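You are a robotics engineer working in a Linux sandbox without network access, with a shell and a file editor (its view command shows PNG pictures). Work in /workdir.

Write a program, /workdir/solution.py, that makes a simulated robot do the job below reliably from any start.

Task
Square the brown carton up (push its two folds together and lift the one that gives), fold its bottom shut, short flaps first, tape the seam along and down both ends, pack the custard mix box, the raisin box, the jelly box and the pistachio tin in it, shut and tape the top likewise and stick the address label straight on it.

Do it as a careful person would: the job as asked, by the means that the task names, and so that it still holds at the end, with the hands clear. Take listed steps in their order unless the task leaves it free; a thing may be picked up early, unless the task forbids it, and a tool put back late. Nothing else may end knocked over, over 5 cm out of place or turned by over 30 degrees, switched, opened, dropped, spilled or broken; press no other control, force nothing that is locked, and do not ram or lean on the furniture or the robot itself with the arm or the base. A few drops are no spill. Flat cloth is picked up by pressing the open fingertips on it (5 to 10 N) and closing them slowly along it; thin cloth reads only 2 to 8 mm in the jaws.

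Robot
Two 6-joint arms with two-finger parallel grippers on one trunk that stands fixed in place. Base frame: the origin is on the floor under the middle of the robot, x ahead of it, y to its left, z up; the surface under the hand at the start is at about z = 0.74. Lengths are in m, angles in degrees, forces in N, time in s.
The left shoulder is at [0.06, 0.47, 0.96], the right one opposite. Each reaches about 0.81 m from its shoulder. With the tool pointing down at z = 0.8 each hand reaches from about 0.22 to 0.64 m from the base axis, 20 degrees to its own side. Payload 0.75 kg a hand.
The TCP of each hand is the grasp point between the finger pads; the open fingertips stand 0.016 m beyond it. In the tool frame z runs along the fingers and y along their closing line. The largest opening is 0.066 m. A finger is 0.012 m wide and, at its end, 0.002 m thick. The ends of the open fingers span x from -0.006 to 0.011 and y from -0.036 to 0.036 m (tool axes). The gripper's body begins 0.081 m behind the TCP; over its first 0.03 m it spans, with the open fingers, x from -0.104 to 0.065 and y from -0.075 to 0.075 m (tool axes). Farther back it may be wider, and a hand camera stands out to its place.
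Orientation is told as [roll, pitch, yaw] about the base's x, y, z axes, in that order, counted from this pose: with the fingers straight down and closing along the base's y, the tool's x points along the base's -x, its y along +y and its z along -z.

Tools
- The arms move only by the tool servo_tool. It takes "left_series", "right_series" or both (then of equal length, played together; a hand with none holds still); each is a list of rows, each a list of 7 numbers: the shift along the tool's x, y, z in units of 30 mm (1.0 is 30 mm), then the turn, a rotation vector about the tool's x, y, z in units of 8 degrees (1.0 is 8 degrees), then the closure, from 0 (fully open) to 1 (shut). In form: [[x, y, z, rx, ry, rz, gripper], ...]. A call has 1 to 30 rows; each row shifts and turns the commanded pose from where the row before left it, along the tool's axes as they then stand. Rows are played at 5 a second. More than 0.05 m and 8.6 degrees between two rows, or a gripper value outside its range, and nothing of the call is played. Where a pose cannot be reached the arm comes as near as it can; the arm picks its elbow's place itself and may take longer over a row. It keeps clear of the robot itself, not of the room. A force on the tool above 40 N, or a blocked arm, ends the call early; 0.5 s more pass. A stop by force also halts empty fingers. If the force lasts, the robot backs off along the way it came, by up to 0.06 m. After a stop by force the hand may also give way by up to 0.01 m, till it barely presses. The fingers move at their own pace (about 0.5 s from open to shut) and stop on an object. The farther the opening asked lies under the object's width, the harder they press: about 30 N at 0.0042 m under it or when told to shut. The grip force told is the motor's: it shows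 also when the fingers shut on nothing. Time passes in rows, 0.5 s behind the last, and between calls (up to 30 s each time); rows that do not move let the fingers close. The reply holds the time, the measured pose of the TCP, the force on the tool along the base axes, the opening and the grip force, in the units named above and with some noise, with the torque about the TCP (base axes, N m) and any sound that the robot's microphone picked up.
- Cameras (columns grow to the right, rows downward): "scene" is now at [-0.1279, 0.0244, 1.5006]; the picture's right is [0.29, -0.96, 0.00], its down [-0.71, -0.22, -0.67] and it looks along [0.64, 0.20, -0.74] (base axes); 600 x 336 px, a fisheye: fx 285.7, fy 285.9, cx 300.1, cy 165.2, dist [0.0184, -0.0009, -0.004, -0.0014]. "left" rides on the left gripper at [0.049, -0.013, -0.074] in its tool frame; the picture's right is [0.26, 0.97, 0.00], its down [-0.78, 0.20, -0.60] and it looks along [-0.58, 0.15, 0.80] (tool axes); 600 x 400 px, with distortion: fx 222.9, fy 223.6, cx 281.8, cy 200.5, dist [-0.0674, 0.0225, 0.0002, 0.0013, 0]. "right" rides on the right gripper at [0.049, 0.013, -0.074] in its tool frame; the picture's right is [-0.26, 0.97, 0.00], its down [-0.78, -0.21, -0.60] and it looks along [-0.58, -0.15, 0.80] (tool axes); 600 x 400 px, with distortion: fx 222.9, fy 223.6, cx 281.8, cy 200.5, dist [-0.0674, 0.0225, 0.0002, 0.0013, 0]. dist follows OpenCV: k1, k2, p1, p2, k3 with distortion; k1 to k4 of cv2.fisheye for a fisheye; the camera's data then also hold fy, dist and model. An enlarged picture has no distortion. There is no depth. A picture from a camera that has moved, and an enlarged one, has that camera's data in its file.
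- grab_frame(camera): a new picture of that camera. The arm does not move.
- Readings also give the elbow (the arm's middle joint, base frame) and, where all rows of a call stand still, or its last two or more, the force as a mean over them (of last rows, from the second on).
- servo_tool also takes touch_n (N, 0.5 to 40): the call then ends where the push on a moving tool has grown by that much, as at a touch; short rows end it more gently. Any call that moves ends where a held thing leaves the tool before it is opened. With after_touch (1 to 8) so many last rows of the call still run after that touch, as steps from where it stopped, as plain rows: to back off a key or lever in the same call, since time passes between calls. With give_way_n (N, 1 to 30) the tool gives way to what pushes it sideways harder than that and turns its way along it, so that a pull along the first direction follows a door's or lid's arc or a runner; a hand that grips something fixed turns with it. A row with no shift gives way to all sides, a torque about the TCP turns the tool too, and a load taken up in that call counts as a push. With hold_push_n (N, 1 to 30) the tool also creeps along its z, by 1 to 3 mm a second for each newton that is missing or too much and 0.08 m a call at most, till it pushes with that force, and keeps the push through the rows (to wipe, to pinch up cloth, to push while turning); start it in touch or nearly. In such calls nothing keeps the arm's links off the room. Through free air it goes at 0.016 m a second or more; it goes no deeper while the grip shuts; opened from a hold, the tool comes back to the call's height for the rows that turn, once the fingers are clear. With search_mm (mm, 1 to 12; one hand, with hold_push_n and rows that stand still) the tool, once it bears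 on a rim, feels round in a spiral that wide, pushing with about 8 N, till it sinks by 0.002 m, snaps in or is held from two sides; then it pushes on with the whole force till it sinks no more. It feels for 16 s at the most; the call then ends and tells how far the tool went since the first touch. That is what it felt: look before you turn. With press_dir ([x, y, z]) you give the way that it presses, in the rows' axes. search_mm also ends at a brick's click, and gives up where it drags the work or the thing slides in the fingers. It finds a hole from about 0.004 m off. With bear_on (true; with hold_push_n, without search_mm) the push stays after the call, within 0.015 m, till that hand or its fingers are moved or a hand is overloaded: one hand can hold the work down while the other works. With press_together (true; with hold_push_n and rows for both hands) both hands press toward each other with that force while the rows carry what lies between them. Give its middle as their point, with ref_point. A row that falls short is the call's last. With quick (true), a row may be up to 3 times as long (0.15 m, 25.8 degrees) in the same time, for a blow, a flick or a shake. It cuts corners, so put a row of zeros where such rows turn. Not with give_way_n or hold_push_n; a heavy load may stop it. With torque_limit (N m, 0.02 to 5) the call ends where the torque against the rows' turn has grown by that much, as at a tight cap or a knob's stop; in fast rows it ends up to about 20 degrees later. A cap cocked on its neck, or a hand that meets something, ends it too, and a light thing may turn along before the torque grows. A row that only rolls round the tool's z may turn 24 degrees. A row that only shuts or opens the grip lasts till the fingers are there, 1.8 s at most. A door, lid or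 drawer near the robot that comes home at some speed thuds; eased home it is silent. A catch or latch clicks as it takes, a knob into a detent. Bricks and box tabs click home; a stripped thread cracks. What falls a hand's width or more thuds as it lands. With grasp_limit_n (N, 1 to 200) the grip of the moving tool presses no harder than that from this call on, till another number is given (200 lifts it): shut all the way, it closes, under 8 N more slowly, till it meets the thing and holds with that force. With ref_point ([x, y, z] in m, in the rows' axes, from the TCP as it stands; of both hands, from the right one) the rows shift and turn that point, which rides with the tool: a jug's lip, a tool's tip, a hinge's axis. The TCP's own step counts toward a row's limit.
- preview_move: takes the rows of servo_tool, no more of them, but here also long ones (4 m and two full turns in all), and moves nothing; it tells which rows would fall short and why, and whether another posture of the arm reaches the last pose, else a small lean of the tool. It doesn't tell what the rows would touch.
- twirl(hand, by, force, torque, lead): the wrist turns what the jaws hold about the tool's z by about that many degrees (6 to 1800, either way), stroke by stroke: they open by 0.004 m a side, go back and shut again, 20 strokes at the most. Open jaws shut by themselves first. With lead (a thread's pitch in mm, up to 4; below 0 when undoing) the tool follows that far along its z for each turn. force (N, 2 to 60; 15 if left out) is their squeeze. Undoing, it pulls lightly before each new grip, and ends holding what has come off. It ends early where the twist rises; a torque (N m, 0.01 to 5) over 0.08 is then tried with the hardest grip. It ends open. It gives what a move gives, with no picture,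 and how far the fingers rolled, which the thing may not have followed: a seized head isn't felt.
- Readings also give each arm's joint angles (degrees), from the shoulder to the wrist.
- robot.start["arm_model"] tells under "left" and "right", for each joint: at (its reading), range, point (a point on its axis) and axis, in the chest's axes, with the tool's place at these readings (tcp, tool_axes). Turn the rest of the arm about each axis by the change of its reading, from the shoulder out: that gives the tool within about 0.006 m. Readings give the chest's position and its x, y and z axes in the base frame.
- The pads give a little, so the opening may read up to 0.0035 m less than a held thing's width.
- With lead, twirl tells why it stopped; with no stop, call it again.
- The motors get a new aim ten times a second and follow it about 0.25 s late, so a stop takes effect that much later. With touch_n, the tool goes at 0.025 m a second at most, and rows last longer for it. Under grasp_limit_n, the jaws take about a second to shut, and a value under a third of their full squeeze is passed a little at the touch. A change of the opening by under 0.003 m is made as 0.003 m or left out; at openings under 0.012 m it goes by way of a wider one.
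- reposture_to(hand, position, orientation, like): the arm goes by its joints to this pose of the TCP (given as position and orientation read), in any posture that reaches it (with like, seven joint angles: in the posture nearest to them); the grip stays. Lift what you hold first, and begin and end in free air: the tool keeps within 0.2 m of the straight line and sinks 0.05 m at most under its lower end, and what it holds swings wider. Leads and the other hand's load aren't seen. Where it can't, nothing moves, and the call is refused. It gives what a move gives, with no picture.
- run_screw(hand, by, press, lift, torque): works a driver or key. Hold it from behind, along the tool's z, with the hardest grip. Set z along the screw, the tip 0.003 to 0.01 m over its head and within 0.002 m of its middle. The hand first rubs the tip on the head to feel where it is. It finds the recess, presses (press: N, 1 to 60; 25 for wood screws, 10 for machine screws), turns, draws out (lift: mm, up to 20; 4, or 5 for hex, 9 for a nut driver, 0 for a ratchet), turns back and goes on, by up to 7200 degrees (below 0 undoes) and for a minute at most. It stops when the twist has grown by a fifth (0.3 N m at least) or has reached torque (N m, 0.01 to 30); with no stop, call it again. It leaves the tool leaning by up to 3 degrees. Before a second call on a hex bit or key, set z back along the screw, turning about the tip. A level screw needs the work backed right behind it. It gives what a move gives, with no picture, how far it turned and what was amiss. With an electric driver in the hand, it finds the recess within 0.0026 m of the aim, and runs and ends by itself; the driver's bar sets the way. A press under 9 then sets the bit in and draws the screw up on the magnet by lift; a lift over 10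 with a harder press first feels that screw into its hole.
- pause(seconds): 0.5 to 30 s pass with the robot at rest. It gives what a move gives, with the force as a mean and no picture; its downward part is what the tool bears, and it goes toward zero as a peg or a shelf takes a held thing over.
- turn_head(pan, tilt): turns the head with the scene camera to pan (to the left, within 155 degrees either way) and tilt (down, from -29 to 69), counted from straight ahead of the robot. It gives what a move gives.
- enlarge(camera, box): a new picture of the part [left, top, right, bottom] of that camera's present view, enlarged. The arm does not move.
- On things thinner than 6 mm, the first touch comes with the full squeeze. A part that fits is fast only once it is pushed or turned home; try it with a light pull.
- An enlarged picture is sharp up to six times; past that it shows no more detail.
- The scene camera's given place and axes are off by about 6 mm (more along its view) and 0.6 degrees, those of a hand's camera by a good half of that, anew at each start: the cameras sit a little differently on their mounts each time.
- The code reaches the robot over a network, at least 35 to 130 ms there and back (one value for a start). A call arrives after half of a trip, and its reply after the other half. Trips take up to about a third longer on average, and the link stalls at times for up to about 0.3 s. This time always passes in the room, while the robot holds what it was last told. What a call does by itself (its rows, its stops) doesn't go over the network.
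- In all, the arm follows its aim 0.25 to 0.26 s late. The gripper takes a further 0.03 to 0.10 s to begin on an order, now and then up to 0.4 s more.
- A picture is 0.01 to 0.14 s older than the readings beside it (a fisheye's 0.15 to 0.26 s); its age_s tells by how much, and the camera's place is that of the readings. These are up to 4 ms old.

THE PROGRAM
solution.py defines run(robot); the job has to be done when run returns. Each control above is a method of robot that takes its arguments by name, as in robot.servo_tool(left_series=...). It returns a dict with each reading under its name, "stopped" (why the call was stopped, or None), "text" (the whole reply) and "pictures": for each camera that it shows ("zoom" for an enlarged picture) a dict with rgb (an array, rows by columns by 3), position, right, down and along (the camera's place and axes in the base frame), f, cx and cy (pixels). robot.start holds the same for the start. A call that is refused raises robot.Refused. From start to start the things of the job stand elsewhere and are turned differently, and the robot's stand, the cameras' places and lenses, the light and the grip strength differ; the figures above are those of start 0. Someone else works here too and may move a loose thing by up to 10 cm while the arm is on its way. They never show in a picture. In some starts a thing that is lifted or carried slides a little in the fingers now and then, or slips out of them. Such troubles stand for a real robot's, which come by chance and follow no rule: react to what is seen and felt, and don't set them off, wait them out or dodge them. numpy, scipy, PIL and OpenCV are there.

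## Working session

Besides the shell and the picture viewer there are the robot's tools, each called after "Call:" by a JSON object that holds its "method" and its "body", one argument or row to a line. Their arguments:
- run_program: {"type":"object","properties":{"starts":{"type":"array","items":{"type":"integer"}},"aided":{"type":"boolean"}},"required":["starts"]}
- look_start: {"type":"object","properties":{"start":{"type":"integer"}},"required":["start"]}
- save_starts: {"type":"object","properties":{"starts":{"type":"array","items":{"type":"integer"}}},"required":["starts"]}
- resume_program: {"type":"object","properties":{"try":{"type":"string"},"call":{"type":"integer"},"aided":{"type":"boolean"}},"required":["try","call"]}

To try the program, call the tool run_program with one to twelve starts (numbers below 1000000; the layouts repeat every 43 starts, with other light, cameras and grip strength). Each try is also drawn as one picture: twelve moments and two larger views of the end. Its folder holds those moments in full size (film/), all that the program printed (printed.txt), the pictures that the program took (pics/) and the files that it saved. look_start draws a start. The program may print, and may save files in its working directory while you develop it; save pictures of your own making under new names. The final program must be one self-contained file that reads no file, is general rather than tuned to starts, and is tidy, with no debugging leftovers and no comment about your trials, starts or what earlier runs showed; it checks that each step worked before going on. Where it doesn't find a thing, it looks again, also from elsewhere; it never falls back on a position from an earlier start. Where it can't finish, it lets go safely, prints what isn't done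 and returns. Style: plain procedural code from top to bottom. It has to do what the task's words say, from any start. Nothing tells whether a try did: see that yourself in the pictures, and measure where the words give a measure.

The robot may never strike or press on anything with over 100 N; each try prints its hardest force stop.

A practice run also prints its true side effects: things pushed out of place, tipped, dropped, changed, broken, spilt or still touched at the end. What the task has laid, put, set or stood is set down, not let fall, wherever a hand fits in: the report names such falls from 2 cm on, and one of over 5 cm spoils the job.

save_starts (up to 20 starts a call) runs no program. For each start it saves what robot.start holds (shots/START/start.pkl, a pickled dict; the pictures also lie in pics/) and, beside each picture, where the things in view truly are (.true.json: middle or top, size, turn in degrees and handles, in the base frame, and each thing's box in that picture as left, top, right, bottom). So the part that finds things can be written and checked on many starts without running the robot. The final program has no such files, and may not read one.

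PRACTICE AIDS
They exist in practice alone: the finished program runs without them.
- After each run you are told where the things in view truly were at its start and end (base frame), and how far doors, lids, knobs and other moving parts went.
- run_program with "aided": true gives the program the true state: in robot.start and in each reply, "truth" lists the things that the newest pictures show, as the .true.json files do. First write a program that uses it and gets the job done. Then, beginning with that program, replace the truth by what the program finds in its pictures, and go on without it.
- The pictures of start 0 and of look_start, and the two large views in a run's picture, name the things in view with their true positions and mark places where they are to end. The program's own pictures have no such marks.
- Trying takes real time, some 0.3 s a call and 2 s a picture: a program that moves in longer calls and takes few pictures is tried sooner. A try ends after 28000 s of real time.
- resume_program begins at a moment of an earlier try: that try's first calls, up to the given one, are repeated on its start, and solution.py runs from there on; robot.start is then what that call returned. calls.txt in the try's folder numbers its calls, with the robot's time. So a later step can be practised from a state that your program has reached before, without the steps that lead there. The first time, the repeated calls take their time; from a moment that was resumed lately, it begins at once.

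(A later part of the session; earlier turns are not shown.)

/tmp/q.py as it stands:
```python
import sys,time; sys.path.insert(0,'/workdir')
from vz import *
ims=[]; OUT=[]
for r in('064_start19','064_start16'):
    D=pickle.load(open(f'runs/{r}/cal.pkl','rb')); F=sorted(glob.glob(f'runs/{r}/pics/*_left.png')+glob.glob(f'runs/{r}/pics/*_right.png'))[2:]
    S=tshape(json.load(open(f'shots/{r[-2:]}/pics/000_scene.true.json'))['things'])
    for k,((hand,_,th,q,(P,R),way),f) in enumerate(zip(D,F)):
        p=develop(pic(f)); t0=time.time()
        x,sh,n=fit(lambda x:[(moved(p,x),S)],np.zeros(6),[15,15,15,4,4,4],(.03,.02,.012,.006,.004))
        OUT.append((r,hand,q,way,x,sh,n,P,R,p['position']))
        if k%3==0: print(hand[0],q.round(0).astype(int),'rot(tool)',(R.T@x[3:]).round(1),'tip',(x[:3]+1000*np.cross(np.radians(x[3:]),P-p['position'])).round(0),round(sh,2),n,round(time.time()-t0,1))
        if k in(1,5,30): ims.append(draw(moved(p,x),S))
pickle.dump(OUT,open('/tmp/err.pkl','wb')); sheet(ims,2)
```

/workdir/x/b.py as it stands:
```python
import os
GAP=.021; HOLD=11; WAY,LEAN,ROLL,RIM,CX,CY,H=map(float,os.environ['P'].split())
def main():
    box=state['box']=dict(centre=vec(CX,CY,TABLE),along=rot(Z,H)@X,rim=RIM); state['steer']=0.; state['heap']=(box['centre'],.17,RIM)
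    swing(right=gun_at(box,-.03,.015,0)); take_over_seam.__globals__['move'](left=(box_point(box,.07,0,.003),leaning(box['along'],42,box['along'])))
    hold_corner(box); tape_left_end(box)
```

```bash
cd /workdir && cat s/30_carton.py
```

```text
# ---------------------------------------------------------------- the carton

LENGTH, WIDTH, WALL, FLAP = 0.21, 0.15, 0.106, 0.075
BOTTOM_UP, UPRIGHT, SHUT = WALL + FLAP, WALL + 0.001, 0.003


def carton_shape(numbers, rim, lying=False):
    """The numbers are the place, the shear and the inward angles of the left, right, far and near upper flap.

    A lying carton has its rim towards the robot, and its place is under the middle of that rim.
    """
    middle, along = frame_at(numbers)
    ahead = np.cross(along, Z)
    foot, across, up = (middle + ahead * rim + Z * 0.078, Z, -ahead) if lying else (middle, ahead, Z)
    across = across * cos(numbers[3]) + along * sin(numbers[3])
    shape = [np.array([foot + along * u + across * v + up * w
                       for u in (-0.108, 0.108) for v in (-0.0775, 0.0775) for w in (0.002, rim)])]
    for angle, out, half, side, span, length in zip(
            numbers[4:], (along, -along, across, -across), (0.107, 0.107, 0.077, 0.077),
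            (across, across, along, along), (0.0715, 0.0715, 0.103, 0.103), (0.073, 0.073, 0.079, 0.079)):
        shape.append(np.array([foot + up * rim + out * half + side * span * s + (up * cos(angle) - out * sin(angle)) * r
                               for s in (-1, 1) for r in (0, length)]))
    return [('brown', corners) for corners in shape]


def find_carton(*guesses):
    """The carton, as the best fitting guess of (place, rim, flaps, lying); `flaps` is empty when it is shut."""
    def model(place, rim, flaps, lying):
        return (lambda numbers: carton_shape(numbers, rim + SHUT * (len(flaps) == 0), lying), vec(*place, 0, *flaps),
                [0.01, 0.01, 5, 10 if lying and rim == BOTTOM_UP else 3] + [10] * len(flaps))

    best = guesses[0]
    if len(guesses) > 1:
        best = max(guesses, key=lambda guess: match('scene', *model(*guess), 0.13, guess[0][2] + TURNS)[1])
    (shape_at, guess, spread), (_, rim, flaps, lying) = model(*best), best
    numbers = find('carton', shape_at, guess, spread, least=0.58)
    centre, along = frame_at(numbers)
    state['heap'] = (centre, 0.2, 0.16) if lying else (centre, 0.17, rim + FLAP * bool(len(flaps)))
    state['guesses'] = [(numbers[:3], rim, numbers[4:], lying)]
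    state['box'] = {'centre': centre, 'along': along, 'rim': rim, 'place': numbers[:3], 'shear': numbers[3],
                    'flaps': numbers[4:], 'open': (numbers[6:] < 45).any(), 'lying': lying, 'shape': shape_at(numbers)}
    return state['box']


def expect(place, rim, flaps=(0, 0, 0, 0), lying=False):
    """Notes how the next deed should leave the carton."""
    state['guesses'].append((place, rim, flaps, lying))


def find_again():
    """The carton, as it was last seen or as it is expected."""
    return find_carton(*state['guesses'])


def check_unmoved(what, shape):
    if not lies_at([close_up(grab('scene'), shape)], shape):
        raise RuntimeError(f'the {what} is no longer where it was')


def leaning(towards, degrees, x):
    """Tool axes with the fingers down and the hand leaning towards a level direction."""
    return tool_axes(-Z * cos(degrees) - towards * sin(degrees), x)


def find_flat(near):
    """Place of the flat carton, with its heading pointing away from the printed wall."""
    place = find_thing('carton', near)
    picture = close_up(grab('scene'), flat_shape(place))
    middle, along = frame_at(place, TABLE + 0.008)
    u, v = np.meshgrid(np.arange(0.05, 0.15, 0.001), np.arange(-0.035, 0.035, 0.001))
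    walls = [sample(picture['value'], project(picture, middle + side * along * u[..., None] + np.cross(along, Z) * v[..., None]))
             for side in (-1, 1)]
    ink = [np.nanmean(np.abs(np.diff(np.log(wall + 0.02)))) for wall in walls]
    print('ink', np.round(ink, 4))
    place = place + vec(0, 0, 180 * (ink[1] > ink[0]))
    return measure([picture], flat_shape, place, (0.01, 0.01, 5))[0]


def carry_flat(place, goal):
    """Takes the flat carton between the fingertips, by two opposite edges, and slides it towards the goal."""
    turn = wrap(goal[2] - place[2])
    quarters = np.round((90 - np.clip(turn / 2, -40, 40) - place[2]) / 90)
    first, half = wrap(place[2] + 90 * quarters), 0.13 if quarters % 2 else 0.18
    turn = np.clip(first + turn, 42, 138) - first
    shift = np.append(goal[:2] - place[:2], turn)
    at_thin_fold = {0: 'left', 2: 'right'}.get(quarters % 4)
    aside = np.clip(0.27 - place[0] + half * abs(cos(first)) + 0.03, 0, 0.07)

    def hands(share, out=0.0, up=0.0, force=0.0):
        middle, across = frame_at(vec(*place[:2], first) + shift * share, TABLE + up)
        ahead = np.cross(across, Z)
        poses = {hand: in_reach(hand, middle + ahead * aside + across * SIDE[hand] * (half + 0.002 + out)
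                                + Z * (0.002 if hand == at_thin_fold else 0.005), tool_axes(-Z, -ahead)) for hand in HANDS}
        return dict(poses, push={hand: -across * SIDE[hand] * force - Z * 2.5 * (hand == at_thin_fold and up == 0) for hand in HANDS})

    arms['left']['grip'] = arms['right']['grip'] = 1.0
    swing(**hands(0, 0.012, 0.12))
    move(**hands(0, 0.012, 0.025), speed=0.02)
    settle(*HANDS)
    if lies_at([close_up(grab('scene'), flat_shape(place))], flat_shape(place)):
        move(**hands(0, 0.012), speed=0.008, free=False)
        for share in np.linspace(0, 1, 2 + int(abs(turn) / 15)):
            move(**hands(share, force=6), speed=0.008, turn=3, free=False)
            brief(f'carry {share:.1f} {T("back wall")["centre"]} {T("inside")["yaw"]}')
            if np.linalg.norm(read_pose('left')[0] - read_pose('right')[0]) < 2 * half - 0.008:
                break
        move(**hands(share, 0.012), speed=0.006, free=False)
    move(shifted('left', Z * 0.14), shifted('right', Z * 0.14), speed=0.02)


def goods_edge():
    return min(shape_of(name, state['places'][name])[0][1][:, 1].min() for name in GOODS)


def fold_travel(place):
    """How far the left fold has to go to the right while the carton rises, to leave the left hand room."""
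    middle, along = frame_at(place)
    return np.clip((middle + along * 0.18)[1] - min(-0.04, goods_edge() - 0.175), 0.03, 0.125)


def room_at(place):
    """The least gap that the flat carton and the hands at its folds would have at that place."""
    middle, along = frame_at(place)
    solids = [corners[::len(corners) // 16 + 1] for name in (*GOODS, 'tape gun') for _, corners in shape_of(name, state['places'][name])]
    points = np.vstack([np.linspace(corners[:, None], corners[None], 5).reshape(-1, 3) for corners in solids]) - middle
    u, v = points @ along, np.abs(points @ np.cross(along, Z))
    gaps = [np.maximum(np.abs(u - centre) - length, v - width).min() for centre, length, width in ((-0.04, 0.29, 0.03), (0.01, 0.2, 0.14))]
    foot = middle + along * (0.18 - fold_travel(place))
    return min(*gaps, 0.712 - np.linalg.norm((foot - shoulder('left'))[:2]))


def lay_ready():
    """Brings the flat carton to where both hands can work on it. Gives its place."""
    goal = max((vec(x, y, angle) for x in np.arange(0.36, 0.42, 0.01) for y in np.arange(-0.26, -0.04, 0.01) for angle in range(81, 104, 4)),
               key=lambda place: min(room_at(place), 0.018) - np.abs(place - (0.395, -0.12, 93)) @ (0.03, 0.01, 0.0002))
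    place = state['places']['carton']
    for _ in range(7):
        place = find_flat(place)
        print('flat', place, room_at(place), 'goal', goal, room_at(goal))
        if (np.abs(wrap(place - goal)) < (0.025, 0.04, 11)).all() and room_at(place) > min(room_at(goal), 0.014) - 0.009:
            return place
        if np.linalg.norm(place[:2] - shoulder('left')[:2]) > 0.86:
            place = shove('right', place, (0.36, 0.26), 0.1)
        else:
            carry_flat(place, goal)
            park(*HANDS)
            place = goal
    raise RuntimeError('the flat carton cannot be brought into place')


def at_folds(place, angle, force=0.0, share=0.0, left_tilt=22, right_tilt=35, level=0.009, out=0.0, up=0.0):
    """The hands at the folds of the tube that has risen by that angle; the right fold lies between the parted fingers."""
    middle, along = frame_at(place)
    ahead = np.cross(along, Z)
    foot = middle + along * (0.18 - fold_travel(place) * share)
    rise = (Z * sin(angle) - along * cos(angle)) * np.interp(angle, (30, 55), (0, 0.008))
    fold = foot - along * (LENGTH + WIDTH * cos(angle)) + Z * (np.interp(angle, (9, 45), (level, 0.006)) + WIDTH * sin(angle))
    parted = (along * cos(right_tilt) + Z * sin(right_tilt)) * 0.012
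    return {'left': in_reach('left', foot + rise + along * (0.002 + out) + Z * (0.001 + up), leaning(along, left_tilt, -ahead)),
            'right': (fold + parted - along * out + Z * up, leaning(-along, right_tilt, -ahead)),
            'push': {'left': -along * min(force, 15) - Z * (2 + 0.17 * force) * (angle < 25 and up == 0),
                     'right': unit(foot - fold) * force}}


def squeeze(place, angle, force, *details, **more):
    """Pushes the folds together, and gives how far apart the hands are then."""
    move(**at_folds(place, angle, force, *details, **more), speed=0.008 if angle else 0.004, free=False)
    span = np.linalg.norm(read_pose('left')[0] - read_pose('right')[0])
    LAST.clear(); brief(f'sq {angle} {force} w={wall()} span={span*1000:.0f}/{np.linalg.norm(arms["left"]["aim"][0] - arms["right"]["aim"][0])*1000:.0f}')
    if angle < 50 and force > 5 and span < np.linalg.norm(arms['left']['aim'][0] - arms['right']['aim'][0]) - 0.014:
        raise RuntimeError('a fingertip has slipped off its fold')
    return span


def lift_fold(place):
    """Pushes the folds of the flat carton together and lifts the right one, harder and at other heights till it gives."""
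    along = frame_at(place)[1]
    for level, force in ((0.008, 20), (0.01, 22), (0.007, 24)):
        move(**at_folds(place, 0, level=level, out=0.011), speed=0.008, free=False)
        squeeze(place, 0, 3, level=level)
        flat = squeeze(place, 0, force, level=level)
        squeeze(place, 9, force, level=level)
        squeeze(place, 20, force - 3, level=level)
        if squeeze(place, 30, 12, 0, 22, 40, level) < flat - 0.003:
            return
        move(shifted('left', along * 0.012), shifted('right', -along * 0.03), speed=0.008, free=False)
    raise RuntimeError('the fold does not give')


def square_up(place):
    """Raises the tube between the two hands and bends it past square, so that it stays."""
    middle, along = frame_at(place)
    ahead, corner = np.cross(along, Z), middle + along * (0.18 - fold_travel(place) - LENGTH) + Z * 0.004
    risen = place[3] if len(place) > 3 else 0

    def lean_on(angle, force):
        tips = corner + WIDTH * (Z * sin(angle) - along * cos(angle)) + (along * cos(15) + Z * sin(15)) * 0.012
        move(right=(tips, leaning(-along, 15, -ahead)), speed=0.01, push={'right': unit(along * 0.2 - Z) * force}, free=False)
        brief(f'lean {angle} w={wall()}')

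    arms['left']['grip'], arms['right']['grip'] = 1.0, 0.7
    swing(**at_folds(place, risen, out=0.011, up=0.15))
    move(**at_folds(place, risen, out=0.011, up=0.018))
    check_unmoved('carton', flat_shape(place))
    if risen:
        move(**at_folds(place, risen - 3, out=0.011), speed=0.008, free=False)
        squeeze(place, risen - 3, 3, 0, 22, 40)
    else:
        lift_fold(place)
    for stage in ((30, 6, 0, 22, 40), (45, 6, 0.1, 22, 45), (54, 4, 0.45, 24, 48), (62, 4, 0.75, 30, 50), (75, 3, 0.95, 44, 50),
                  (90, 3, 1, 46, 40), (96, 3, 1, 46, 30)):
        if stage[0] > (risen or 30):
            squeeze(place, *stage)
    lean_on(98, 14)
    move(left=[shifted('left', along * 0.06 + Z * 0.08),
               in_reach('left', corner + along * 0.41 + Z * 0.25, leaning(along, 22, -ahead))], speed=0.02)
    for angle, force in ((110, 10), (122, 6), (134, 5)):
        lean_on(angle, force)
    pause(10)
    for angle in (120, 105, 97):
        lean_on(angle, 1)
    move(right=shifted('right', Z * 0.03), speed=0.008)
    move(right=shifted('right', Z * 0.1))


def stand_up(box, goal):
    """Takes the open carton by the long flap that ends up on the far side, and stands it at the goal."""
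    along, ahead = box['along'], np.cross(box['along'], Z)
    turn = wrap(goal[2] - box['place'][2])
    middle, goal_along = frame_at(goal)
    last_edge = middle - np.cross(goal_along, Z) * WIDTH / 2
    if box['lying']:
        first_edge = box['centre'] + along * WIDTH / 2 * sin(box['shear']) + ahead * box['rim']
        stages = [(angle, 1 - cos(angle), min(1, angle / 60), lift)
                  for angle, lift in zip(range(0, 91, 10), (0, 0, 0.005, 0.01, 0.012, 0.012, 0.012, 0.012, 0.01, 0.006))]
    else:
        first_edge = box['centre'] - ahead * WIDTH / 2
        stages = [(90, 0, 0, 0), (90, 0, 0, 0.006), (90, 1, 1, 0.006)]

    def grasp(angle, shifted_by, turned_by, lift, back=0.0):
        side = rot(Z, turn * turned_by) @ along
        tube = rot(side, angle) @ np.column_stack([np.cross(side, Z), side, Z])
        hinge = first_edge + (last_edge - first_edge) * shifted_by + tube @ vec(-box['rim'], 0, WIDTH + 0.005)
        fingers = rot(side, max(18, angle + 2)) @ np.cross(side, Z)
        return hinge + Z * lift - fingers * (0.019 + back), tool_axes(fingers, -side)

    arms['right']['grip'] = 0.0
    swing(right=grasp(*stages[0][:3], 0.1 * box['lying'], 0.095))
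    move(right=grasp(*stages[0], 0.095), speed=0.02)
    check_unmoved('carton', box['shape'])
    move(right=grasp(*stages[0]), speed=0.015)
    pinch_card('right')
    move(right=[grasp(*stage) for stage in stages[1:]], speed=0.015, turn=5)
    move(right=grasp(90, 1, 1, -0.002), speed=0.004, free=False)
    jaws(right=0)
    move(right=shifted('right', Z * 0.09), speed=0.02)


def pinch_card(hand):
    jaws(**{hand: 1}, grasp_limit_n=200)
    brief(f'pinch {read_gap(hand)}')
    if not 0.0012 < read_gap(hand) < 0.006:
        raise RuntimeError('the fingers have missed the flap')


def box_point(box, u, v, z):
    """A point by its place along the seam, across it and over the rim."""
    return box['centre'] + box['along'] * u + np.cross(box['along'], Z) * v + Z * (box['rim'] + z)


def gap_offset(box):
    """How far the gap between the short flaps lies to the left of the right hand, seen by the edge of the flap under it."""
    picture, lengths, widths = grab('right'), np.arange(-0.04, 0, 0.0005), np.arange(-0.035, -0.015, 0.002)
    points = read_pose('right')[0] + box['along'] * lengths[:, None, None] + np.cross(box['along'], Z) * widths[:, None]
    card = sample(np.log(picture['value'] + 0.03) + likeness(picture, 'brown'), project(picture, points)).mean(1)
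    fall = -5 * ndimage.gaussian_filter1d(card, 2, order=1, mode='nearest')
    print('  gap', round(lengths[fall.argmax()] * 1000 + 31, 1), round(fall.max(), 2))
    offset = lengths[fall.argmax()] + 0.031
    if not fall.max() > 0.4 or offset < -0.0047:
        raise RuntimeError('the right short flap has slipped from under the finger')
    return offset


def fold_short_flaps(box):
    """Folds both short flaps in at once, and leaves the open right hand on the two of them."""
    along = box['along']
    ahead = np.cross(along, Z)
    aside = rot(Z, 4) @ along

    def left(angle, radius, v=0.0, out=0.0):
        u = LENGTH / 2 + 0.005 * cos(angle) - radius * sin(angle) + out
        return box_point(box, u, v, radius * cos(angle) - 0.002), leaning(aside, 55, -aside)

    def right(angle, v=0.0, out=0.0, radius=0.064):
        u = 0.033 - LENGTH / 2 - 0.003 * cos(angle) + (radius + 0.003) * sin(angle) - out
        return box_point(box, u, v, radius * cos(angle) - 0.002), tool_axes(-Z, -ahead)

    arms['left']['grip'], arms['right']['grip'] = 1.0, 0.0
    swing(left(0, 0.13, out=0.03), right(0, out=0.025, radius=0.13))
    check_unmoved('carton', box['shape'])
    move(left(0, 0.06, out=0.02), right(0, out=0.02), speed=0.015)
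    settle(*HANDS)
    for left_angle, radius, right_angle, v in ((0, 0.06, 0, 0), (20, 0.06, 20, 0), (45, 0.056, 40, 0), (70, 0.05, 55, 0.015),
                                               (97, 0.045, 70, 0.03), (97, 0.045, 94, 0.03)):
        force = 3.0 * (left_angle > 0)
        move(left(left_angle, radius, -v), right(right_angle, v), speed=0.006, free=False,
             push={'left': (-along * cos(left_angle) - Z * sin(left_angle)) * force * 1.2,
                   'right': (along * cos(right_angle) - Z * sin(right_angle)) * force})
        brief(f'{left_angle} {fl(box)}')
    for enough in (0.0017, 0.0022, 0.0032, 0.0042, 0.0042):
        offset = gap_offset(box)
        if offset < enough:
            break
        move(right=shifted('right', along * max(0.002, offset - 0.001)), speed=0.004, free=False, push={'right': -Z * 3})
    else:
        raise RuntimeError('the fingers do not reach from one short flap to the other')
    move(left=[shifted('left', along * 0.01 + Z * 0.03), shifted('left', along * 0.09 + Z * 0.06)], speed=0.015)
    brief(fl(box))


def fold_long_flaps(box):
    """Turns the near flap over the short ones, folds the far one and leaves the open right hand on the seam."""
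    along = box['along']
    ahead = np.cross(along, Z)

    def pinch(angle, back=0.0):
        up = Z * cos(angle) + ahead * sin(angle)
        fingers = -up * cos(75) - along * sin(75)
        return box_point(box, 0.064, -WIDTH / 2 - 0.002, 0) + up * 0.046 - fingers * back, tool_axes(fingers, -up)

    def astride(z):
        return box_point(box, -0.005, 0, z), leaning(-along, 15, along)

    def far(angle, radius, lean, out=0.0):
        tip = box_point(box, -0.005, WIDTH / 2 + 0.004 - radius * sin(angle) + out, radius * cos(angle) + 0.002 * sin(angle))
        return tip - (ahead * cos(lean) - Z * sin(lean)) * 0.033, rot(along, lean) @ astride(0)[1]

    arms['left']['grip'] = 0.0
    far_open, near_open = box['flaps'][2:]
    swing(left=pinch(near_open, 0.08), flipped=['left'])
    settle('left')
    move(left=pinch(near_open), speed=0.015)
    pinch_card('left')
    for first, last in ((near_open, 36), (36, 56)):
        move(left=[pinch(angle) for angle in np.linspace(first, last, 5)], turn=4, free=False)
        brief(f'near {last} {fl(box)}')
        if np.linalg.norm(read_pose('left')[0] - arms['left']['aim'][0]) > 0.0095:
            raise RuntimeError('a short flap is in the way of the long one')
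    move(right=[shifted('right', Z * 0.11), far(far_open, 0.1, 0, 0.02), far(far_open, 0.06, 15, 0.02)], speed=0.02)
    brief(fl(box))
    for angle, radius, lean in ((far_open, 0.06, 15), (far_open / 2 + 8, 0.06, 15), (15, 0.062, 15), (30, 0.062, 15), (42, 0.062, 15), (52, 0.057, 8)):
        force = (-ahead * cos(angle) - Z * sin(angle)) * 6.2 * (angle > far_open)
        move(arms['left']['aim'], far(angle, radius, lean), speed=0.006, free=False,
             push={'left': -force * vec(1, 1, 0) - Z * 6, 'right': force - Z * 2 * (angle > 10)})
        LAST.clear(); brief(f'{angle} {fl(box)}')
    move(arms['left']['aim'], astride(0.034), speed=0.006, free=False, push={'right': -Z * 8 - ahead * 3, 'left': ahead * 2})
    LAST.clear(); brief(fl(box))
    jaws(left=0.65)
    move(left=pinch(52, 0.1), speed=0.015)
    brief(fl(box))
    move(right=astride(0.002), speed=0.006, free=False, push={'right': -Z * 16})
    brief(fl(box))


def take_over_seam(box):
    """The open left hand holds both long flaps down, and the right one lets go."""
    def astride(z, out=0.0):
        return box_point(box, 0.07 + out, 0, z), leaning(box['along'], 42, box['along'])

    arms['left']['grip'] = 0.0
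    swing(left=astride(0.06, 0.06))
    move(left=astride(0.02), speed=0.02)
    move(left=astride(0.003), speed=0.006, free=False, push={'left': -Z * 14})
    arms['left']['holds'] = 'flaps'
    move(right=shifted('right', Z * 0.01), speed=0.005, free=False)
    move(right=shifted('right', Z * 0.06 - box['along'] * 0.04), speed=0.02)


def slide(box, goal):
    """Slides the standing carton between the open hands, each astride one of two opposite corners."""
    turn = wrap(goal[2] - box['place'][2])
    height = box['rim'] - 0.035

    def hands(share, out=0.0, up=0.0, force=0.0):
        along = rot(Z, turn * share) @ box['along']
        middle = box['centre'] + (frame_at(goal)[0] - box['centre']) * share + Z * (height + up)
        corner = along * 0.11 + np.cross(along, Z) * 0.077
        way = rot(Z, -45) @ along
        tips = corner + way * (out - 0.033)
        return {'left': in_reach('left', middle + tips + along * up, leaning(way, 55, way)),
                'right': in_reach('right', middle - tips, leaning(-way, 17, -way)),
                'push': {'left': -unit(corner) * force, 'right': unit(corner) * force}}

    arms['left']['grip'] = arms['right']['grip'] = 0.0
    swing(**hands(0, 0.045, 0.07))
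    check_unmoved('carton', box['shape'])
    move(**hands(0, 0.045), speed=0.02)
    move(**hands(0, force=3), speed=0.008, free=False)
    for share in (0.25, 0.5, 0.75, 1):
        move(**hands(share, force=3), speed=0.01, turn=3, free=False, wait=int(share))
        brief(fl(box))
    move(**hands(1, 0.045), speed=0.012, free=False)
    move(**hands(1, 0.045, 0.07))


def tip_over(box):
    """Lays the carton on its far wall: the left hand presses its foot down, the right one leads its near top edge."""
    along = box['along']
    ahead = np.cross(along, Z)
    foot = box['centre'] + ahead * 0.077

    def astride(angle, back=0.0):
        skew = 30 + angle * 0.38
        tips = ahead * (0.033 * cos(skew) - 0.154) + Z * (0.185 - 0.033 * sin(skew)) - along * 0.015
        lean = rot(along, angle - skew)
        return in_reach('right', foot + rot(along, angle) @ tips + lean @ Z * (0.002 + back), lean @ leaning(-along, 50, along))

    def press(angle, up=0.0):
        tip = along * 0.025 - ahead * 0.018 + Z * (0.185 + up)
        return in_reach('left', foot + rot(along, angle) @ tip, leaning(along, 45, along))

    arms['left']['grip'], arms['right']['grip'] = 0.85, 0.0
    swing(press(0, 0.05), astride(0, 0.07))
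    check_unmoved('carton', box['shape'])
    move(press(0, 0.015), astride(0, 0.01), speed=0.01)
    move(left=press(0), speed=0.005, free=False, push={'left': -Z * 6})
    for angle in (6, 12, 18, 24):
        move(press(angle), astride(angle), speed=0.006, free=False, wait=0,
             push={'left': rot(along, angle) @ -Z * (6 - angle / 8)})
    move(left=[press(24, 0.03), shifted('left', along * 0.15 + Z * 0.08 - ahead * 0.06)], speed=0.02)
    for angle in range(30, 91, 10):
        move(right=astride(angle), speed=0.01, turn=4, free=False, wait=0)
    move(right=shifted('right', Z * 0.05 + ahead * 0.01), speed=0.01)
    move(right=shifted('right', Z * 0.04 - ahead * 0.12))


def spread_flaps(box):
    """Bends both long flaps outwards, so that a hand fits between them."""
    along = box['along']
    ahead = np.cross(along, Z)

    def hands(angle, inside=0.0, up=0.0, force=0.0):
        v, z = WIDTH / 2 - 0.004 + 0.06 * sin(angle) - inside, 0.06 * cos(angle) + 0.003 * sin(angle) + up
        return {'left': (box_point(box, 0.066 + up, v, z), leaning(along, 43, along)),
                'right': (box_point(box, 0.06, -v, z), leaning(-along, 20, along)),
                'push': {hand: (ahead * SIDE[hand] * cos(angle) - Z * sin(angle)) * force for hand in HANDS}}

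    arms['left']['grip'] = arms['right']['grip'] = 1.0
    swing(**hands(0, 0.02, 0.06))
    check_unmoved('carton', box['shape'])
    move(**hands(0, 0.02), speed=0.015)
    for angle in (0, 20, 40, 58):
        move(**hands(angle, force=3 * (angle > 0)), speed=0.008, free=False)
        brief(f'{angle} {fl(box)}')
    pause(8)
    move(**hands(25, 0.02), speed=0.01, free=False)
    move(**hands(25, 0.02, 0.08))
    brief(fl(box))
```

```bash
cd /workdir && cat s/50_pack.py && cat b.py && cat show.sh ll.sh && ls x runs | tail -40
```

```text
# ---------------------------------------------------------------- packing

HANDOVER = vec(0.29, -0.035, 0, TABLE)
FLOOR = TABLE + 0.008


def hits_carton(pose):
    """Whether a hand in this pose would be in the way of the open carton's walls or flaps."""
    box = state['box']
    points = pose[0] + np.vstack([OUTLINE, OUTLINE * (0.5, 0.5, 1)]) @ pose[1].T - box_point(box, 0, 0, 0)
    u, v, z = np.abs(points @ box['along']), np.abs(points @ np.cross(box['along'], Z)), points[:, 2]
    return ((u < 0.109) & (v < 0.078 + 0.45 * np.maximum(z, 0)) & (z < FLAP + 0.005)).any()


def roomiest(hand, poses):
    """Of several poses, one beside the carton that leaves the joints most room."""
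    def room(pose):
        joints = solve(hand, pose)
        if not allowed(joints):
            return -999
        return min((joints - JOINT_LOW).min(), (JOINT_HIGH - joints).min(), 40) - abs(joints[5]) / 100 - 50 * hits_carton(pose)
    return max(poses, key=room)


def goods_grip(name, numbers, side, lean):
    """The hand over a thing at (x, y, heading, foot), with its camera towards that side."""
    return frame_at(numbers, numbers[3] + goods_size(name)[2] - 0.016)[0], leaning(-side, lean, side)


def draw_clear(name, numbers):
    """Draws a thing away from the carton with a fingertip on its top, and gives where it should be then."""
    def tips(numbers, up=0.0):
        return in_reach('left', frame_at(numbers, top + up)[0], leaning(along, 42, along))

    along, top = state['box']['along'], numbers[3] + goods_size(name)[2]
    goal = np.append(off_edge(HANDOVER)[:2], numbers[2:])
    park('right')
    arms['left']['grip'] = 1.0
    swing(left=tips(goal, 0.12))
    move(left=tips(numbers, 0.02), speed=0.015)
    for stage in (numbers, goal):
        move(left=tips(stage), speed=0.006, free=False, push={'left': -Z * 5})
        brief('drag ' + str(TR[name]['centre']))
    move(left=tips(goal, 0.08), speed=0.015)
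    park('left')
    return goal


def take_goods(hand, name, numbers, lean):
    """Looks, picks the thing up and lifts it a little."""
    def shape_at(numbers):
        return goods_shape(name, numbers, numbers[3])

    def grip(numbers):
        along = frame_at(numbers)[1]
        sides = (X, -X, Y, -Y)[:2 if lean else 4] if 'tin' in name else (along, -along)
        return roomiest(hand, [goods_grip(name, numbers, side, lean) for side in sides])

    def look_again(numbers):
        state['goods'][name] = find(name, shape_at, numbers, (0.01, 0.01, 5, 0.0001), headings=headings)
        return state['goods'][name]

    spread, headings = (0.01, 0.01, 5, 0.005), range(0, 180, 10)
    for _ in range(7):
        place, axes = grip(numbers)
        if hits_carton((place, axes)):
            numbers = look_again(draw_clear(name, numbers))
            continue
        arms[hand]['grip'] = 0.0
        swing(**{hand: (place + Z * 0.07, axes)}, wait=3)
        near = sight(hand, shape_at, numbers, spread, 0.06, headings)
        if near is None:
            park(hand)
            numbers = look_again(numbers)
            continue
        numbers, before = near, place
        place, axes = grip(numbers)
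        turned = np.linalg.norm(rotvec(axes.T @ arms[hand]['aim'][1]))
        if np.linalg.norm(place - before) > 0.02 or turned > 25 or hits_carton((place, axes)):
            continue
        move(**{hand: (place + Z * 0.028, axes)}, speed=0.015)
        settle(hand)
        if lies_at([grab(hand)], shape_at(numbers)) and approach(hand, (place, axes)):
            jaws(**{hand: 1}, grasp_limit_n=10)
            brief(f'take {name} {read_gap(hand)}')
            place, axes = read_pose(hand)
            held = (shape_at(numbers)[0][1] - place) @ axes
            if abs(read_gap(hand) - goods_size(name)[1]) < 0.006:
                arms[hand].update(holds=name, load=held)
                move(**{hand: shifted(hand, Z * 0.03)}, speed=0.01)
                return
            release(hand)
        move(**{hand: shifted(hand, Z * 0.07)}, speed=0.015)
    raise RuntimeError(f'the {name} cannot be picked up')


def set_down(hand, pose, height):
    """Lowers what the hand holds from that height till it stands, lets go and rises again."""
    place, axes = pose
    swing(**{hand: (place + Z * height, axes)})
    settle(hand)
    brief(f'over {read_gap(hand)}')
    for _ in range(2):
        if approach(hand, (place + Z * 0.012, axes)):
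            move(**{hand: (place - Z * 0.001, axes)}, speed=0.004, free=False)
            break
        brief('touched')
        if read_pose(hand)[0][2] < place[2] + 0.025:
            move(**{hand: shifted(hand, -Z * 0.008)}, speed=0.004, free=False)
            break
    else:
        raise RuntimeError(f"the {arms[hand]['holds']} has not come down in its place")
    brief('down')
    release(hand)
    move(**{hand: (place + Z * height, axes)}, speed=0.015)


def hand_over(hand, name):
    """Sets the thing down where both hands reach it."""
    place, lean = off_edge(HANDOVER), 10 * (hand == 'right')
    set_down(hand, roomiest(hand, [goods_grip(name, place, side, lean) for side in (X, -X)]), 0.06)
    state['goods'][name] = place
    park(hand)


def is_packed(box, name, foot):
    """Looks into the carton with the right hand."""
    arms['right']['grip'] = 0.0
    swing(right=looking_at('right', box_point(box, 0, 0, -0.05), Z, 0.3, -box['along']), wait=3)
    score, place = search(grab('right'), lambda place: goods_shape(name, place, FLOOR + foot), box['centre'], 0.09, range(0, 180, 15))[0]
    print('packed?', name, round(score, 2), place)
    park('right')
    return score > 0.3


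def find_dropped(name):
    """Seeks a thing that has slipped out of the fingers; it may have landed on its side."""
    def shape_at(numbers):
        return goods_shape(name, numbers, numbers[3])

    def fits(on_side):
        state['on_side'] = on_side
        return match('scene', shape_at, state['goods'][name], spread, 0.2, headings)[1] + 0.1 * (name not in on_side)

    spread, headings = (0.01, 0.01, 5, 0.0001), range(0, 180, 10)
    if 'tin' not in name:
        state['on_side'] = max(state['on_side'] - {name}, state['on_side'] | {name}, key=fits)
    state['goods'][name] = find(name, shape_at, state['goods'][name], spread, 0.2, headings)


def pack(name):
    """Puts the thing into that end of the carton which is less full."""
    box = bring_to(BENCH)
    end = min(state['stacks'], key=state['stacks'].get)
    foot = state['stacks'][end]
    if name not in state['dropped'] or not is_packed(box, name, foot):
        if name in state['dropped']:
            find_dropped(name)
            state['dropped'].remove(name)
        if state['goods'][name][1] > off_edge(HANDOVER)[1] + 0.035:
            take_goods('left', name, state['goods'][name], 0)
            hand_over('left', name)
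        take_goods('right', name, state['goods'][name], 10)
        inside = vec(*box_point(box, 0.046 * end, 0, 0)[:2], 0, FLOOR + foot)
        set_down('right', goods_grip(name, inside, box['along'] * end, 10), 0.21 - foot)
        if not is_packed(box, name, foot):
            state['dropped'].add(name)
            raise RuntimeError(f'the {name} is not seen in the carton')
    state['stacks'][end] += goods_size(name)[2]
    print(inbox(name))
#!/usr/bin/env python3
"""b.py EXPERIMENT [RUN CALL]: build solution.py; CALL counts as in the log of that run; prints the resume arguments"""
import sys,glob,pickle,os,re
def rundir(n): return glob.glob(f"/workdir/runs/{n}" if "_" in n else f"/workdir/runs/{int(n):03d}_*")[0]
def load(n):
    f=open(rundir(n)+'/dat.pkl','rb'); o=[]
    while True:
        try: o.append(pickle.load(f))
        except EOFError: return o
def offset(n):
    m=re.search(r'^BASE=(\d+)',open(rundir(n)+'/solution.py').read(),re.M); return int(m.group(1)) if m else 0
def sources(): return ''.join(open(f).read()+'\n\n' for f in sorted(glob.glob('/workdir/s/*.py')))
if __name__=='__main__':
    src=sources()+open('dbg.py').read()
    for f in sys.argv[1].split(','): src+=open('x/'+f+'.py').read()
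    if len(sys.argv)>2:
        assert int(sys.argv[3])<=load(sys.argv[2])[-1][0], 'beyond the end'
        d=[x for x in load(sys.argv[2]) if x[0]<=int(sys.argv[3])][-1]; base=offset(sys.argv[2])+int(sys.argv[3])
        src+=f"\nBASE={base}\nSAVED='{pickle.dumps((d[1],d[4],d[3])).hex()}'\n"; pickle.dump(d,open('/tmp/from.pkl','wb'))
        print('resume',os.path.basename(rundir(sys.argv[2])),base)
    elif os.path.exists('/tmp/from.pkl'): os.remove('/tmp/from.pkl')
    src+=open('tail.py').read(); compile(src,'s','exec'); open('solution.py','w').write(src)
show () 
{ 
    awk -v a=$2 -v b=$3 'match($0,/^\[[0-9]+\]/){n=substr($0,2,RLENGTH-2)+0} n>=a&&n<=b' runs/$1/log.txt | cut -c1-${4:-150}
}
show "$@"
#!/bin/bash
# ll.sh N PATTERN [width]: filtered logs of the last N runs
for R in $(ls -d runs/* | sort -V | tail -$1); do echo "## $R"; grep -E "$2|STOP|SHORT|Error|Refused" $R/log.txt | cut -c1-${3:-150}; done
095_start21
095_start23
095_start24
095_start25
095_start27
095_start43
095_start46
095_start51
095_start58
095_start61
096_start21
097_start43
098_start2
099_start2
100_start2
101_start2
101_start44
101_start45
101_start47
101_start48
101_start49
101_start50
101_start52
101_start54
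101_start55
101_start56
101_start57

x:
a.py
b.py
c.py
d.py
g.py
h.py
k.py
p.py
q.py
track.py
v.py
```

```bash
cd /workdir && cat dbg.py tail.py x/q.py x/k.py x/a.py; ./show.sh 101_start45 175 240 200
```

```text
# ======== debugging layer
import pickle, traceback, copy
np.set_printoptions(precision=4, suppress=True, linewidth=220)
_log=open('log.txt','w'); _dat=open('dat.pkl','wb'); TR={}; CALL=[0]
def print(*a):
    _log.write(' '.join(str(x) for x in a)+'\n'); _log.flush()
class Spy:
    def __init__(s,r): s.r=r; s.start=r.start; s.Refused=r.Refused; s.take(r.start)
    def take(s,r):
        if 'truth' in r: TR.update({t['name']:t for t in r['truth']})
    def __getattr__(s,n):
        def f(**k):
            dump()
            r=getattr(s.r,n)(**k); CALL[0]+=1; s.take(r)
            short=[(a,b) for a,b in r.items() if 'out of reach' in a]
            if short: print('SHORT',CALL[0],short)
            if r.get('stopped'): print('STOP',CALL[0],r['stopped'][:110])
            std=('heard','right joints','left joints','time_s','left_','right_','chest','head','pictures','text','truth','stopped','taken')
            o={a:b for a,b in r.items() if not a.startswith(std+('stops so far',))}
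            if o and n!='enlarge': print('   R',CALL[0],str(o)[:200])
            return r
        return f
def dump():
    if 'reply' in state:
        keep={k:v for k,v in state.items() if k not in('robot','reply') and not k.startswith('pic')}
        pickle.dump((CALL[0],copy.deepcopy(arms),{k:v for k,v in state['reply'].items() if k not in('pictures','text','arm_model')},dict(TR),keep),_dat); _dat.flush()
LAST={}
def ints(v): return ','.join(str(int(round(x))) for x in v)
def brief(tag=''):
    s=f'[{CALL[0]}] {tag}'
    for h in HANDS:
        p,R=read_pose(h); c=arms[h]['aim']
        if np.linalg.norm(LAST.get(h,0)-c[0])>1e-4: s+=f' |{h[0]} '+ints((p-Z*TABLE)*1000)+' e'+ints((p-c[0])*1000)+' F'+ints(read_force(h))
        LAST[h]=c[0]
    print(s)
def T(n=''): return TR['brown carton'+(' '+n if n else '')]
def has(n): return 'brown carton '+n in TR
def wall():
    for n,t in TR.items():
        if 'wall' in n: return t['now'] if 'back' not in n else round(180-t['now'],1)
def fl(w='bottom'):
    if isinstance(w,dict): w='top' if w['rim']<.15 else 'bottom'
    if not has('inside'): return ''
    return ' '.join(f"{n[0]}={T(n+f' {w} flap')['now']:.0f}" for n in('left','right','front','back') if has(n+f' {w} flap'))+f" w={wall()} c={ints(vec(*T('inside')['top'])*1000)} {T('inside')['yaw']:.0f}"
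def truebox():
    t=T('inside'); u=vec(-cos(t['yaw']),-sin(t['yaw']),0); u*=np.sign(u[1]); c=vec(*t['top']); c[2]=TABLE
    return c+u*(-.075*cos(wall())),u,np.cross(u,Z)
def tr(*names):
    for n,t in TR.items():
        if not names or any(x in n for x in names): print('   T',{k:v for k,v in t.items() if k not in('box','shut_open','moves')})
def shot(point,half=70,cam='scene'):
    p=grab(cam); return enlarge(p,point,half/p['f']*np.linalg.norm(point-p['position']))
def restore():
    if 'SAVED' in globals():
        a,k,t=pickle.loads(bytes.fromhex(SAVED)); [arms[h].update(a[h]) for h in a]; state.update(k)
        for n,v in t.items(): TR.setdefault(n,v)
def tbox(rim):
    c,u,_=truebox(); return dict(centre=c,along=u,rim=rim)

NSEEN=[0]
def seen(p,shape_at,numbers,share,count):
    shape=shape_at(numbers); im=p['rgb'].copy(); f,n=contour(p,shape,4)
    if f:
        for u,v in project(p,contour_points(shape,f)): cv2.circle(im,(int(round(u)),int(round(v))),1,(0,255,255),-1)
    NSEEN[0]+=1; cv2.imwrite(f'seen_{NSEEN[0]:02}.jpg',im[...,::-1]); numbers=np.array(numbers)
    print(f'[{CALL[0]}] seen {NSEEN[0]} {p["camera"]}',ints(numbers[:2]*1000),np.round(numbers[2:],1),f'{share:.2f}',count)

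def gun_note(tag):
    if 'red tape gun' not in TR or 'box' not in state: return brief(tag)
    t=TR['red tape gun']; c=vec(*t['centre']); d=unit(c-vec(*t['handles'][0])); P,R=read_pose('right'); hint=R@held_gun(state['gun'])[1][:,2]; best=None
    for a in np.arange(0,360,.5):
        n=rot(d,a)@unit(np.cross(d,X+Y*.1)); gx=rot(n,-10.3)@d
        e=abs(np.degrees(np.arccos(np.clip(n[2],-1,1)))-t['tilt'])+2*(1-n@hint)+abs(wrap(heading(gx)-t['yaw'],180))*.02
        if best is None or e<best[0]: best=(e,np.column_stack([gx,np.cross(n,gx),n]))
    M=best[1]; b,u,a=truebox(); o=c+M@ROLLER-b-Z*state['box']['rim']; e=P-arms['right']['aim'][0]; E=np.array([u,a,Z])
    print(f"[{CALL[0]}] {tag} true={ints(E@o*1000)} dR={ints(rotvec((R@held_gun(state['gun'])[1]).T@M))} c={ints(b[:2]*1000)}")

def run(robot):
    robot=Spy(robot)
    try:
        wake_up(robot); restore(); main()
    except Exception: print(traceback.format_exc()[-800:])
    dump()
    if not state.get('keep'): robot.r.turn_head(pan=150,tilt=-20)
def main():
    park(*HANDS); turn_head(-4,52)
    def look(n):
        p=grab('scene'); z=enlarge(p,vec(0.4,-0.0,TABLE),0.28); cv2.imwrite(f'z{n}.jpg',z['rgb'][...,::-1]); tr('board','jelly')
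    look(0)
    arms['right']['grip']=1.0
    c=vec(0.392,-0.047,TABLE); a=vec(cos(80),sin(80),0)
    def tip(u,z): return c+a*u+Z*z, leaning(-a,15,X)
    swing(right=tip(-0.14,0.08)); move(right=tip(-0.14,0.02),speed=0.01); settle('right'); move(right=tip(-0.14,0.003),speed=0.005,free=False); brief()
    for u in (-0.13,-0.12,-0.11,-0.1,-0.09):
        move(right=tip(u,0.003),speed=0.005,free=False); brief()
    move(right=[tip(-0.13,0.003),tip(-0.14,0.08)],speed=0.01,free=False); park('right'); look(1)
    state['keep']=True
def where(): return '<'.join(f'{f.name}:{f.lineno}' for f in traceback.extract_tb(__import__('sys').exc_info()[2])[::-1][:5])
def inbox(n):
    t=TR[n]; c,u,a=truebox(); o=vec(*t['centre'])-c; return f"IN {n[:4]} uvz={ints(vec(o@u,o@a,o[2])*1000)} yaw={wrap(t['yaw']-heading(u),180):.0f} tilt={t.get('tilt')}"
def lab():
    t=TR['address label']; c,u,a=truebox(); o=vec(*t['centre'])-c
    return f"LAB uvz={ints(vec(o@u,o@a,o[2])*1000)} yaw={wrap(t['yaw']-heading(u),90):.0f} tilt={t.get('tilt')} z={t['foot_top_z']} c={ints(c[:2]*1000)}"
def stages(a=0,b=99):
    for i,s in list(enumerate(STEPS))[a:b]:
        print(f'== {i} {s[0]} [{CALL[0]}] t={state["reply"]["time_s"]}')
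        if not achieve(*s): print('GAVE UP'); return
    print(f'== END [{CALL[0]}] t={state["reply"]["time_s"]}'); state['keep']=True
def main(): stages()
[178] pinch 0.0027 |l 282,-196,227 e2,0,0 F-2,5,0
[179] near 36 l=96 r=96 f=32 b=-1 w=88.5 c=380,-205,916 -54 |l 303,-182,221 e-2,-1,2 F-2,0,4
[180] near 56 l=96 r=96 f=53 b=-1 w=89.1 c=381,-206,916 -54 |l 313,-175,209 e-1,0,3 F-1,-1,3
[181] l=88 r=87 f=54 b=-1 w=89.3 c=380,-207,916 -55 |r 443,-177,249 e1,-1,-1 F-7,-5,-2
[182] -1.1829233754004516 l=88 r=87 f=57 b=2 w=89.3 c=379,-207,916 -55 |l 313,-175,207 e-1,0,0 F1,-1,11 |r 425,-187,248 e1,1,-2 F10,5,2
[183] 7.4085383122997746 l=88 r=87 f=58 b=12 w=89.3 c=378,-209,917 -56 |l 313,-175,206 e-1,0,-1 F-4,-5,11 |r 416,-194,248 e-1,-2,-2 F10,6,0
[184] 15 l=88 r=87 f=59 b=19 w=89.5 c=377,-210,917 -57 |l 313,-175,206 e-1,0,-1 F-4,-6,11 |r 410,-200,246 e0,-3,-4 F13,8,2
[185] 30 l=88 r=87 f=59 b=34 w=89.5 c=377,-210,917 -57 |l 313,-175,206 e-1,0,-1 F-3,-4,10 |r 398,-208,240 e1,-3,-4 F9,5,1
[186] 42 l=88 r=88 f=59 b=47 w=89.6 c=376,-211,917 -57 |l 312,-175,205 e-2,0,-1 F-2,-6,11 |r 389,-214,233 e1,-4,-4 F11,6,3
[187] 52 l=88 r=88 f=59 b=57 w=89.7 c=377,-211,917 -57 |l 314,-175,206 e0,1,-1 F-1,-5,11 |r 384,-218,221 e0,-5,-1 F7,3,7
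[188] l=88 r=88 f=58 b=61 w=89.8 c=378,-211,917 -57 |l 314,-174,206 e0,1,-1 F-1,-3,4 |r 383,-218,213 e-1,-5,-2 F6,2,6
[190] l=88 r=88 f=54 b=60 w=89.9 c=377,-210,916 -58 |l 279,-83,225 e0,1,0 F3,-5,-2
[191] l=90 r=90 f=90 b=90 w=89.9 c=379,-209,916 -58 |r 385,-216,184 e2,-3,1 F0,-1,24
[199] seen 19 scene 380,-209 [121.5  -2.3] 0.77 134
[201] seen 20 right 511,-773 [23.1] 0.82 96
  lies [-0.4  0. ] 0.7 76
[206] gun 0.022 13.2 |l 342,-149,190 e-2,0,6 F-1,0,25 |r 479,-803,7 e-1,1,-3 F2,-2,6
[209] gun 0.0217 32.8 |r 478,-806,163 e-3,-2,-2 F0,-1,-7
[214] seen 21 scene 54,43713 [ 0.  0. -0. -0.] 0.63 130
[214] seen 22 right 54,43713 [ 0.  0. -0. -0.] 0.63 130
[214] hang true=-211,-23,30 dR=-2,-1,0 c=377,-210
[216] -0.124 -0.044  -124,-1,-47 g21.7 true=-122,-7,-47 dR=-1,-1,-1 c=377,-210
[217] -0.122 -0.044 rip -121,-1,-45 g22.0 true=-120,-3,-48 dR=0,0,1 c=376,-211
[218] -0.122 -0.022 rip -119,-4,-24 g22.0 true=-121,-6,-34 dR=0,0,3 c=376,-211
[219] -0.124 -0.022  -120,-1,-22 g22.0 true=-122,-4,-31 dR=-1,-1,3 c=376,-211
[220] -0.122 -0.022  -119,0,-23 g22.0 true=-120,-3,-30 dR=0,-1,2 c=376,-211
[221] -0.122 0 rip -119,0,-3 g22.0 true=-121,-4,-14 dR=-1,-1,3 c=376,-211
[222] -0.124 0  -122,0,-1 g22.0 true=-123,-5,-9 dR=-1,-1,2 c=376,-211
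[223] -0.122 0  -118,-1,-3 g22.0 true=-120,-3,-13 dR=0,-1,3 c=376,-211
[224] -0.118 0.016 rip -105,3,21 g22.0 true=-109,-2,12 dR=-1,-1,3 c=376,-211
[225] -0.1 0.026  -92,-2,25 g22.0 true=-97,-3,20 dR=1,0,2 c=376,-211
[226] -0.096 0.024 rip -77,4,33 g27.0 true=-15,-2,18 dR=12,-7,-13 c=376,-211
[227] -0.096 0.015  -70,7,36 g27.0 true=-11,7,16 dR=15,-6,-13 c=377,-210
[228] -0.062 0.015 rip -39,6,38 g27.4 true=20,7,16 dR=16,-7,-14 c=377,-210
[229] -0.03 0.015 rip -8,3,38 g27.4 true=54,-3,18 dR=12,-8,-14 c=377,-210
[234] 0.01 0.015  21,8,47 g27.4 true=77,6,15 dR=14,-7,-14 c=378,-209
[235] 0.01 0.022 rip 26,2,49 g27.0 true=76,7,15 dR=16,-6,-13 c=374,-212
[236] -0.03 0.022 rip -8,-3,41 g26.6 true=46,1,15 dR=16,-6,-12 c=375,-212
[237] -0.03 0.015  -13,0,37 g28.1 true=50,-1,17 dR=15,-7,-14 c=377,-210
[238] 0.01 0.015  26,4,41 g30.4 true=90,11,15 dR=23,-8,-16 c=379,-209
[239] 0.01 0.022 rip 35,-1,45 g27.4 true=90,0,15 dR=18,-8,-13 c=375,-212
[240] -0.03 0.022 rip, rip -10,-4,38 g27.4 true=47,-4,15 dR=18,-7,-13 c=376,-211
```

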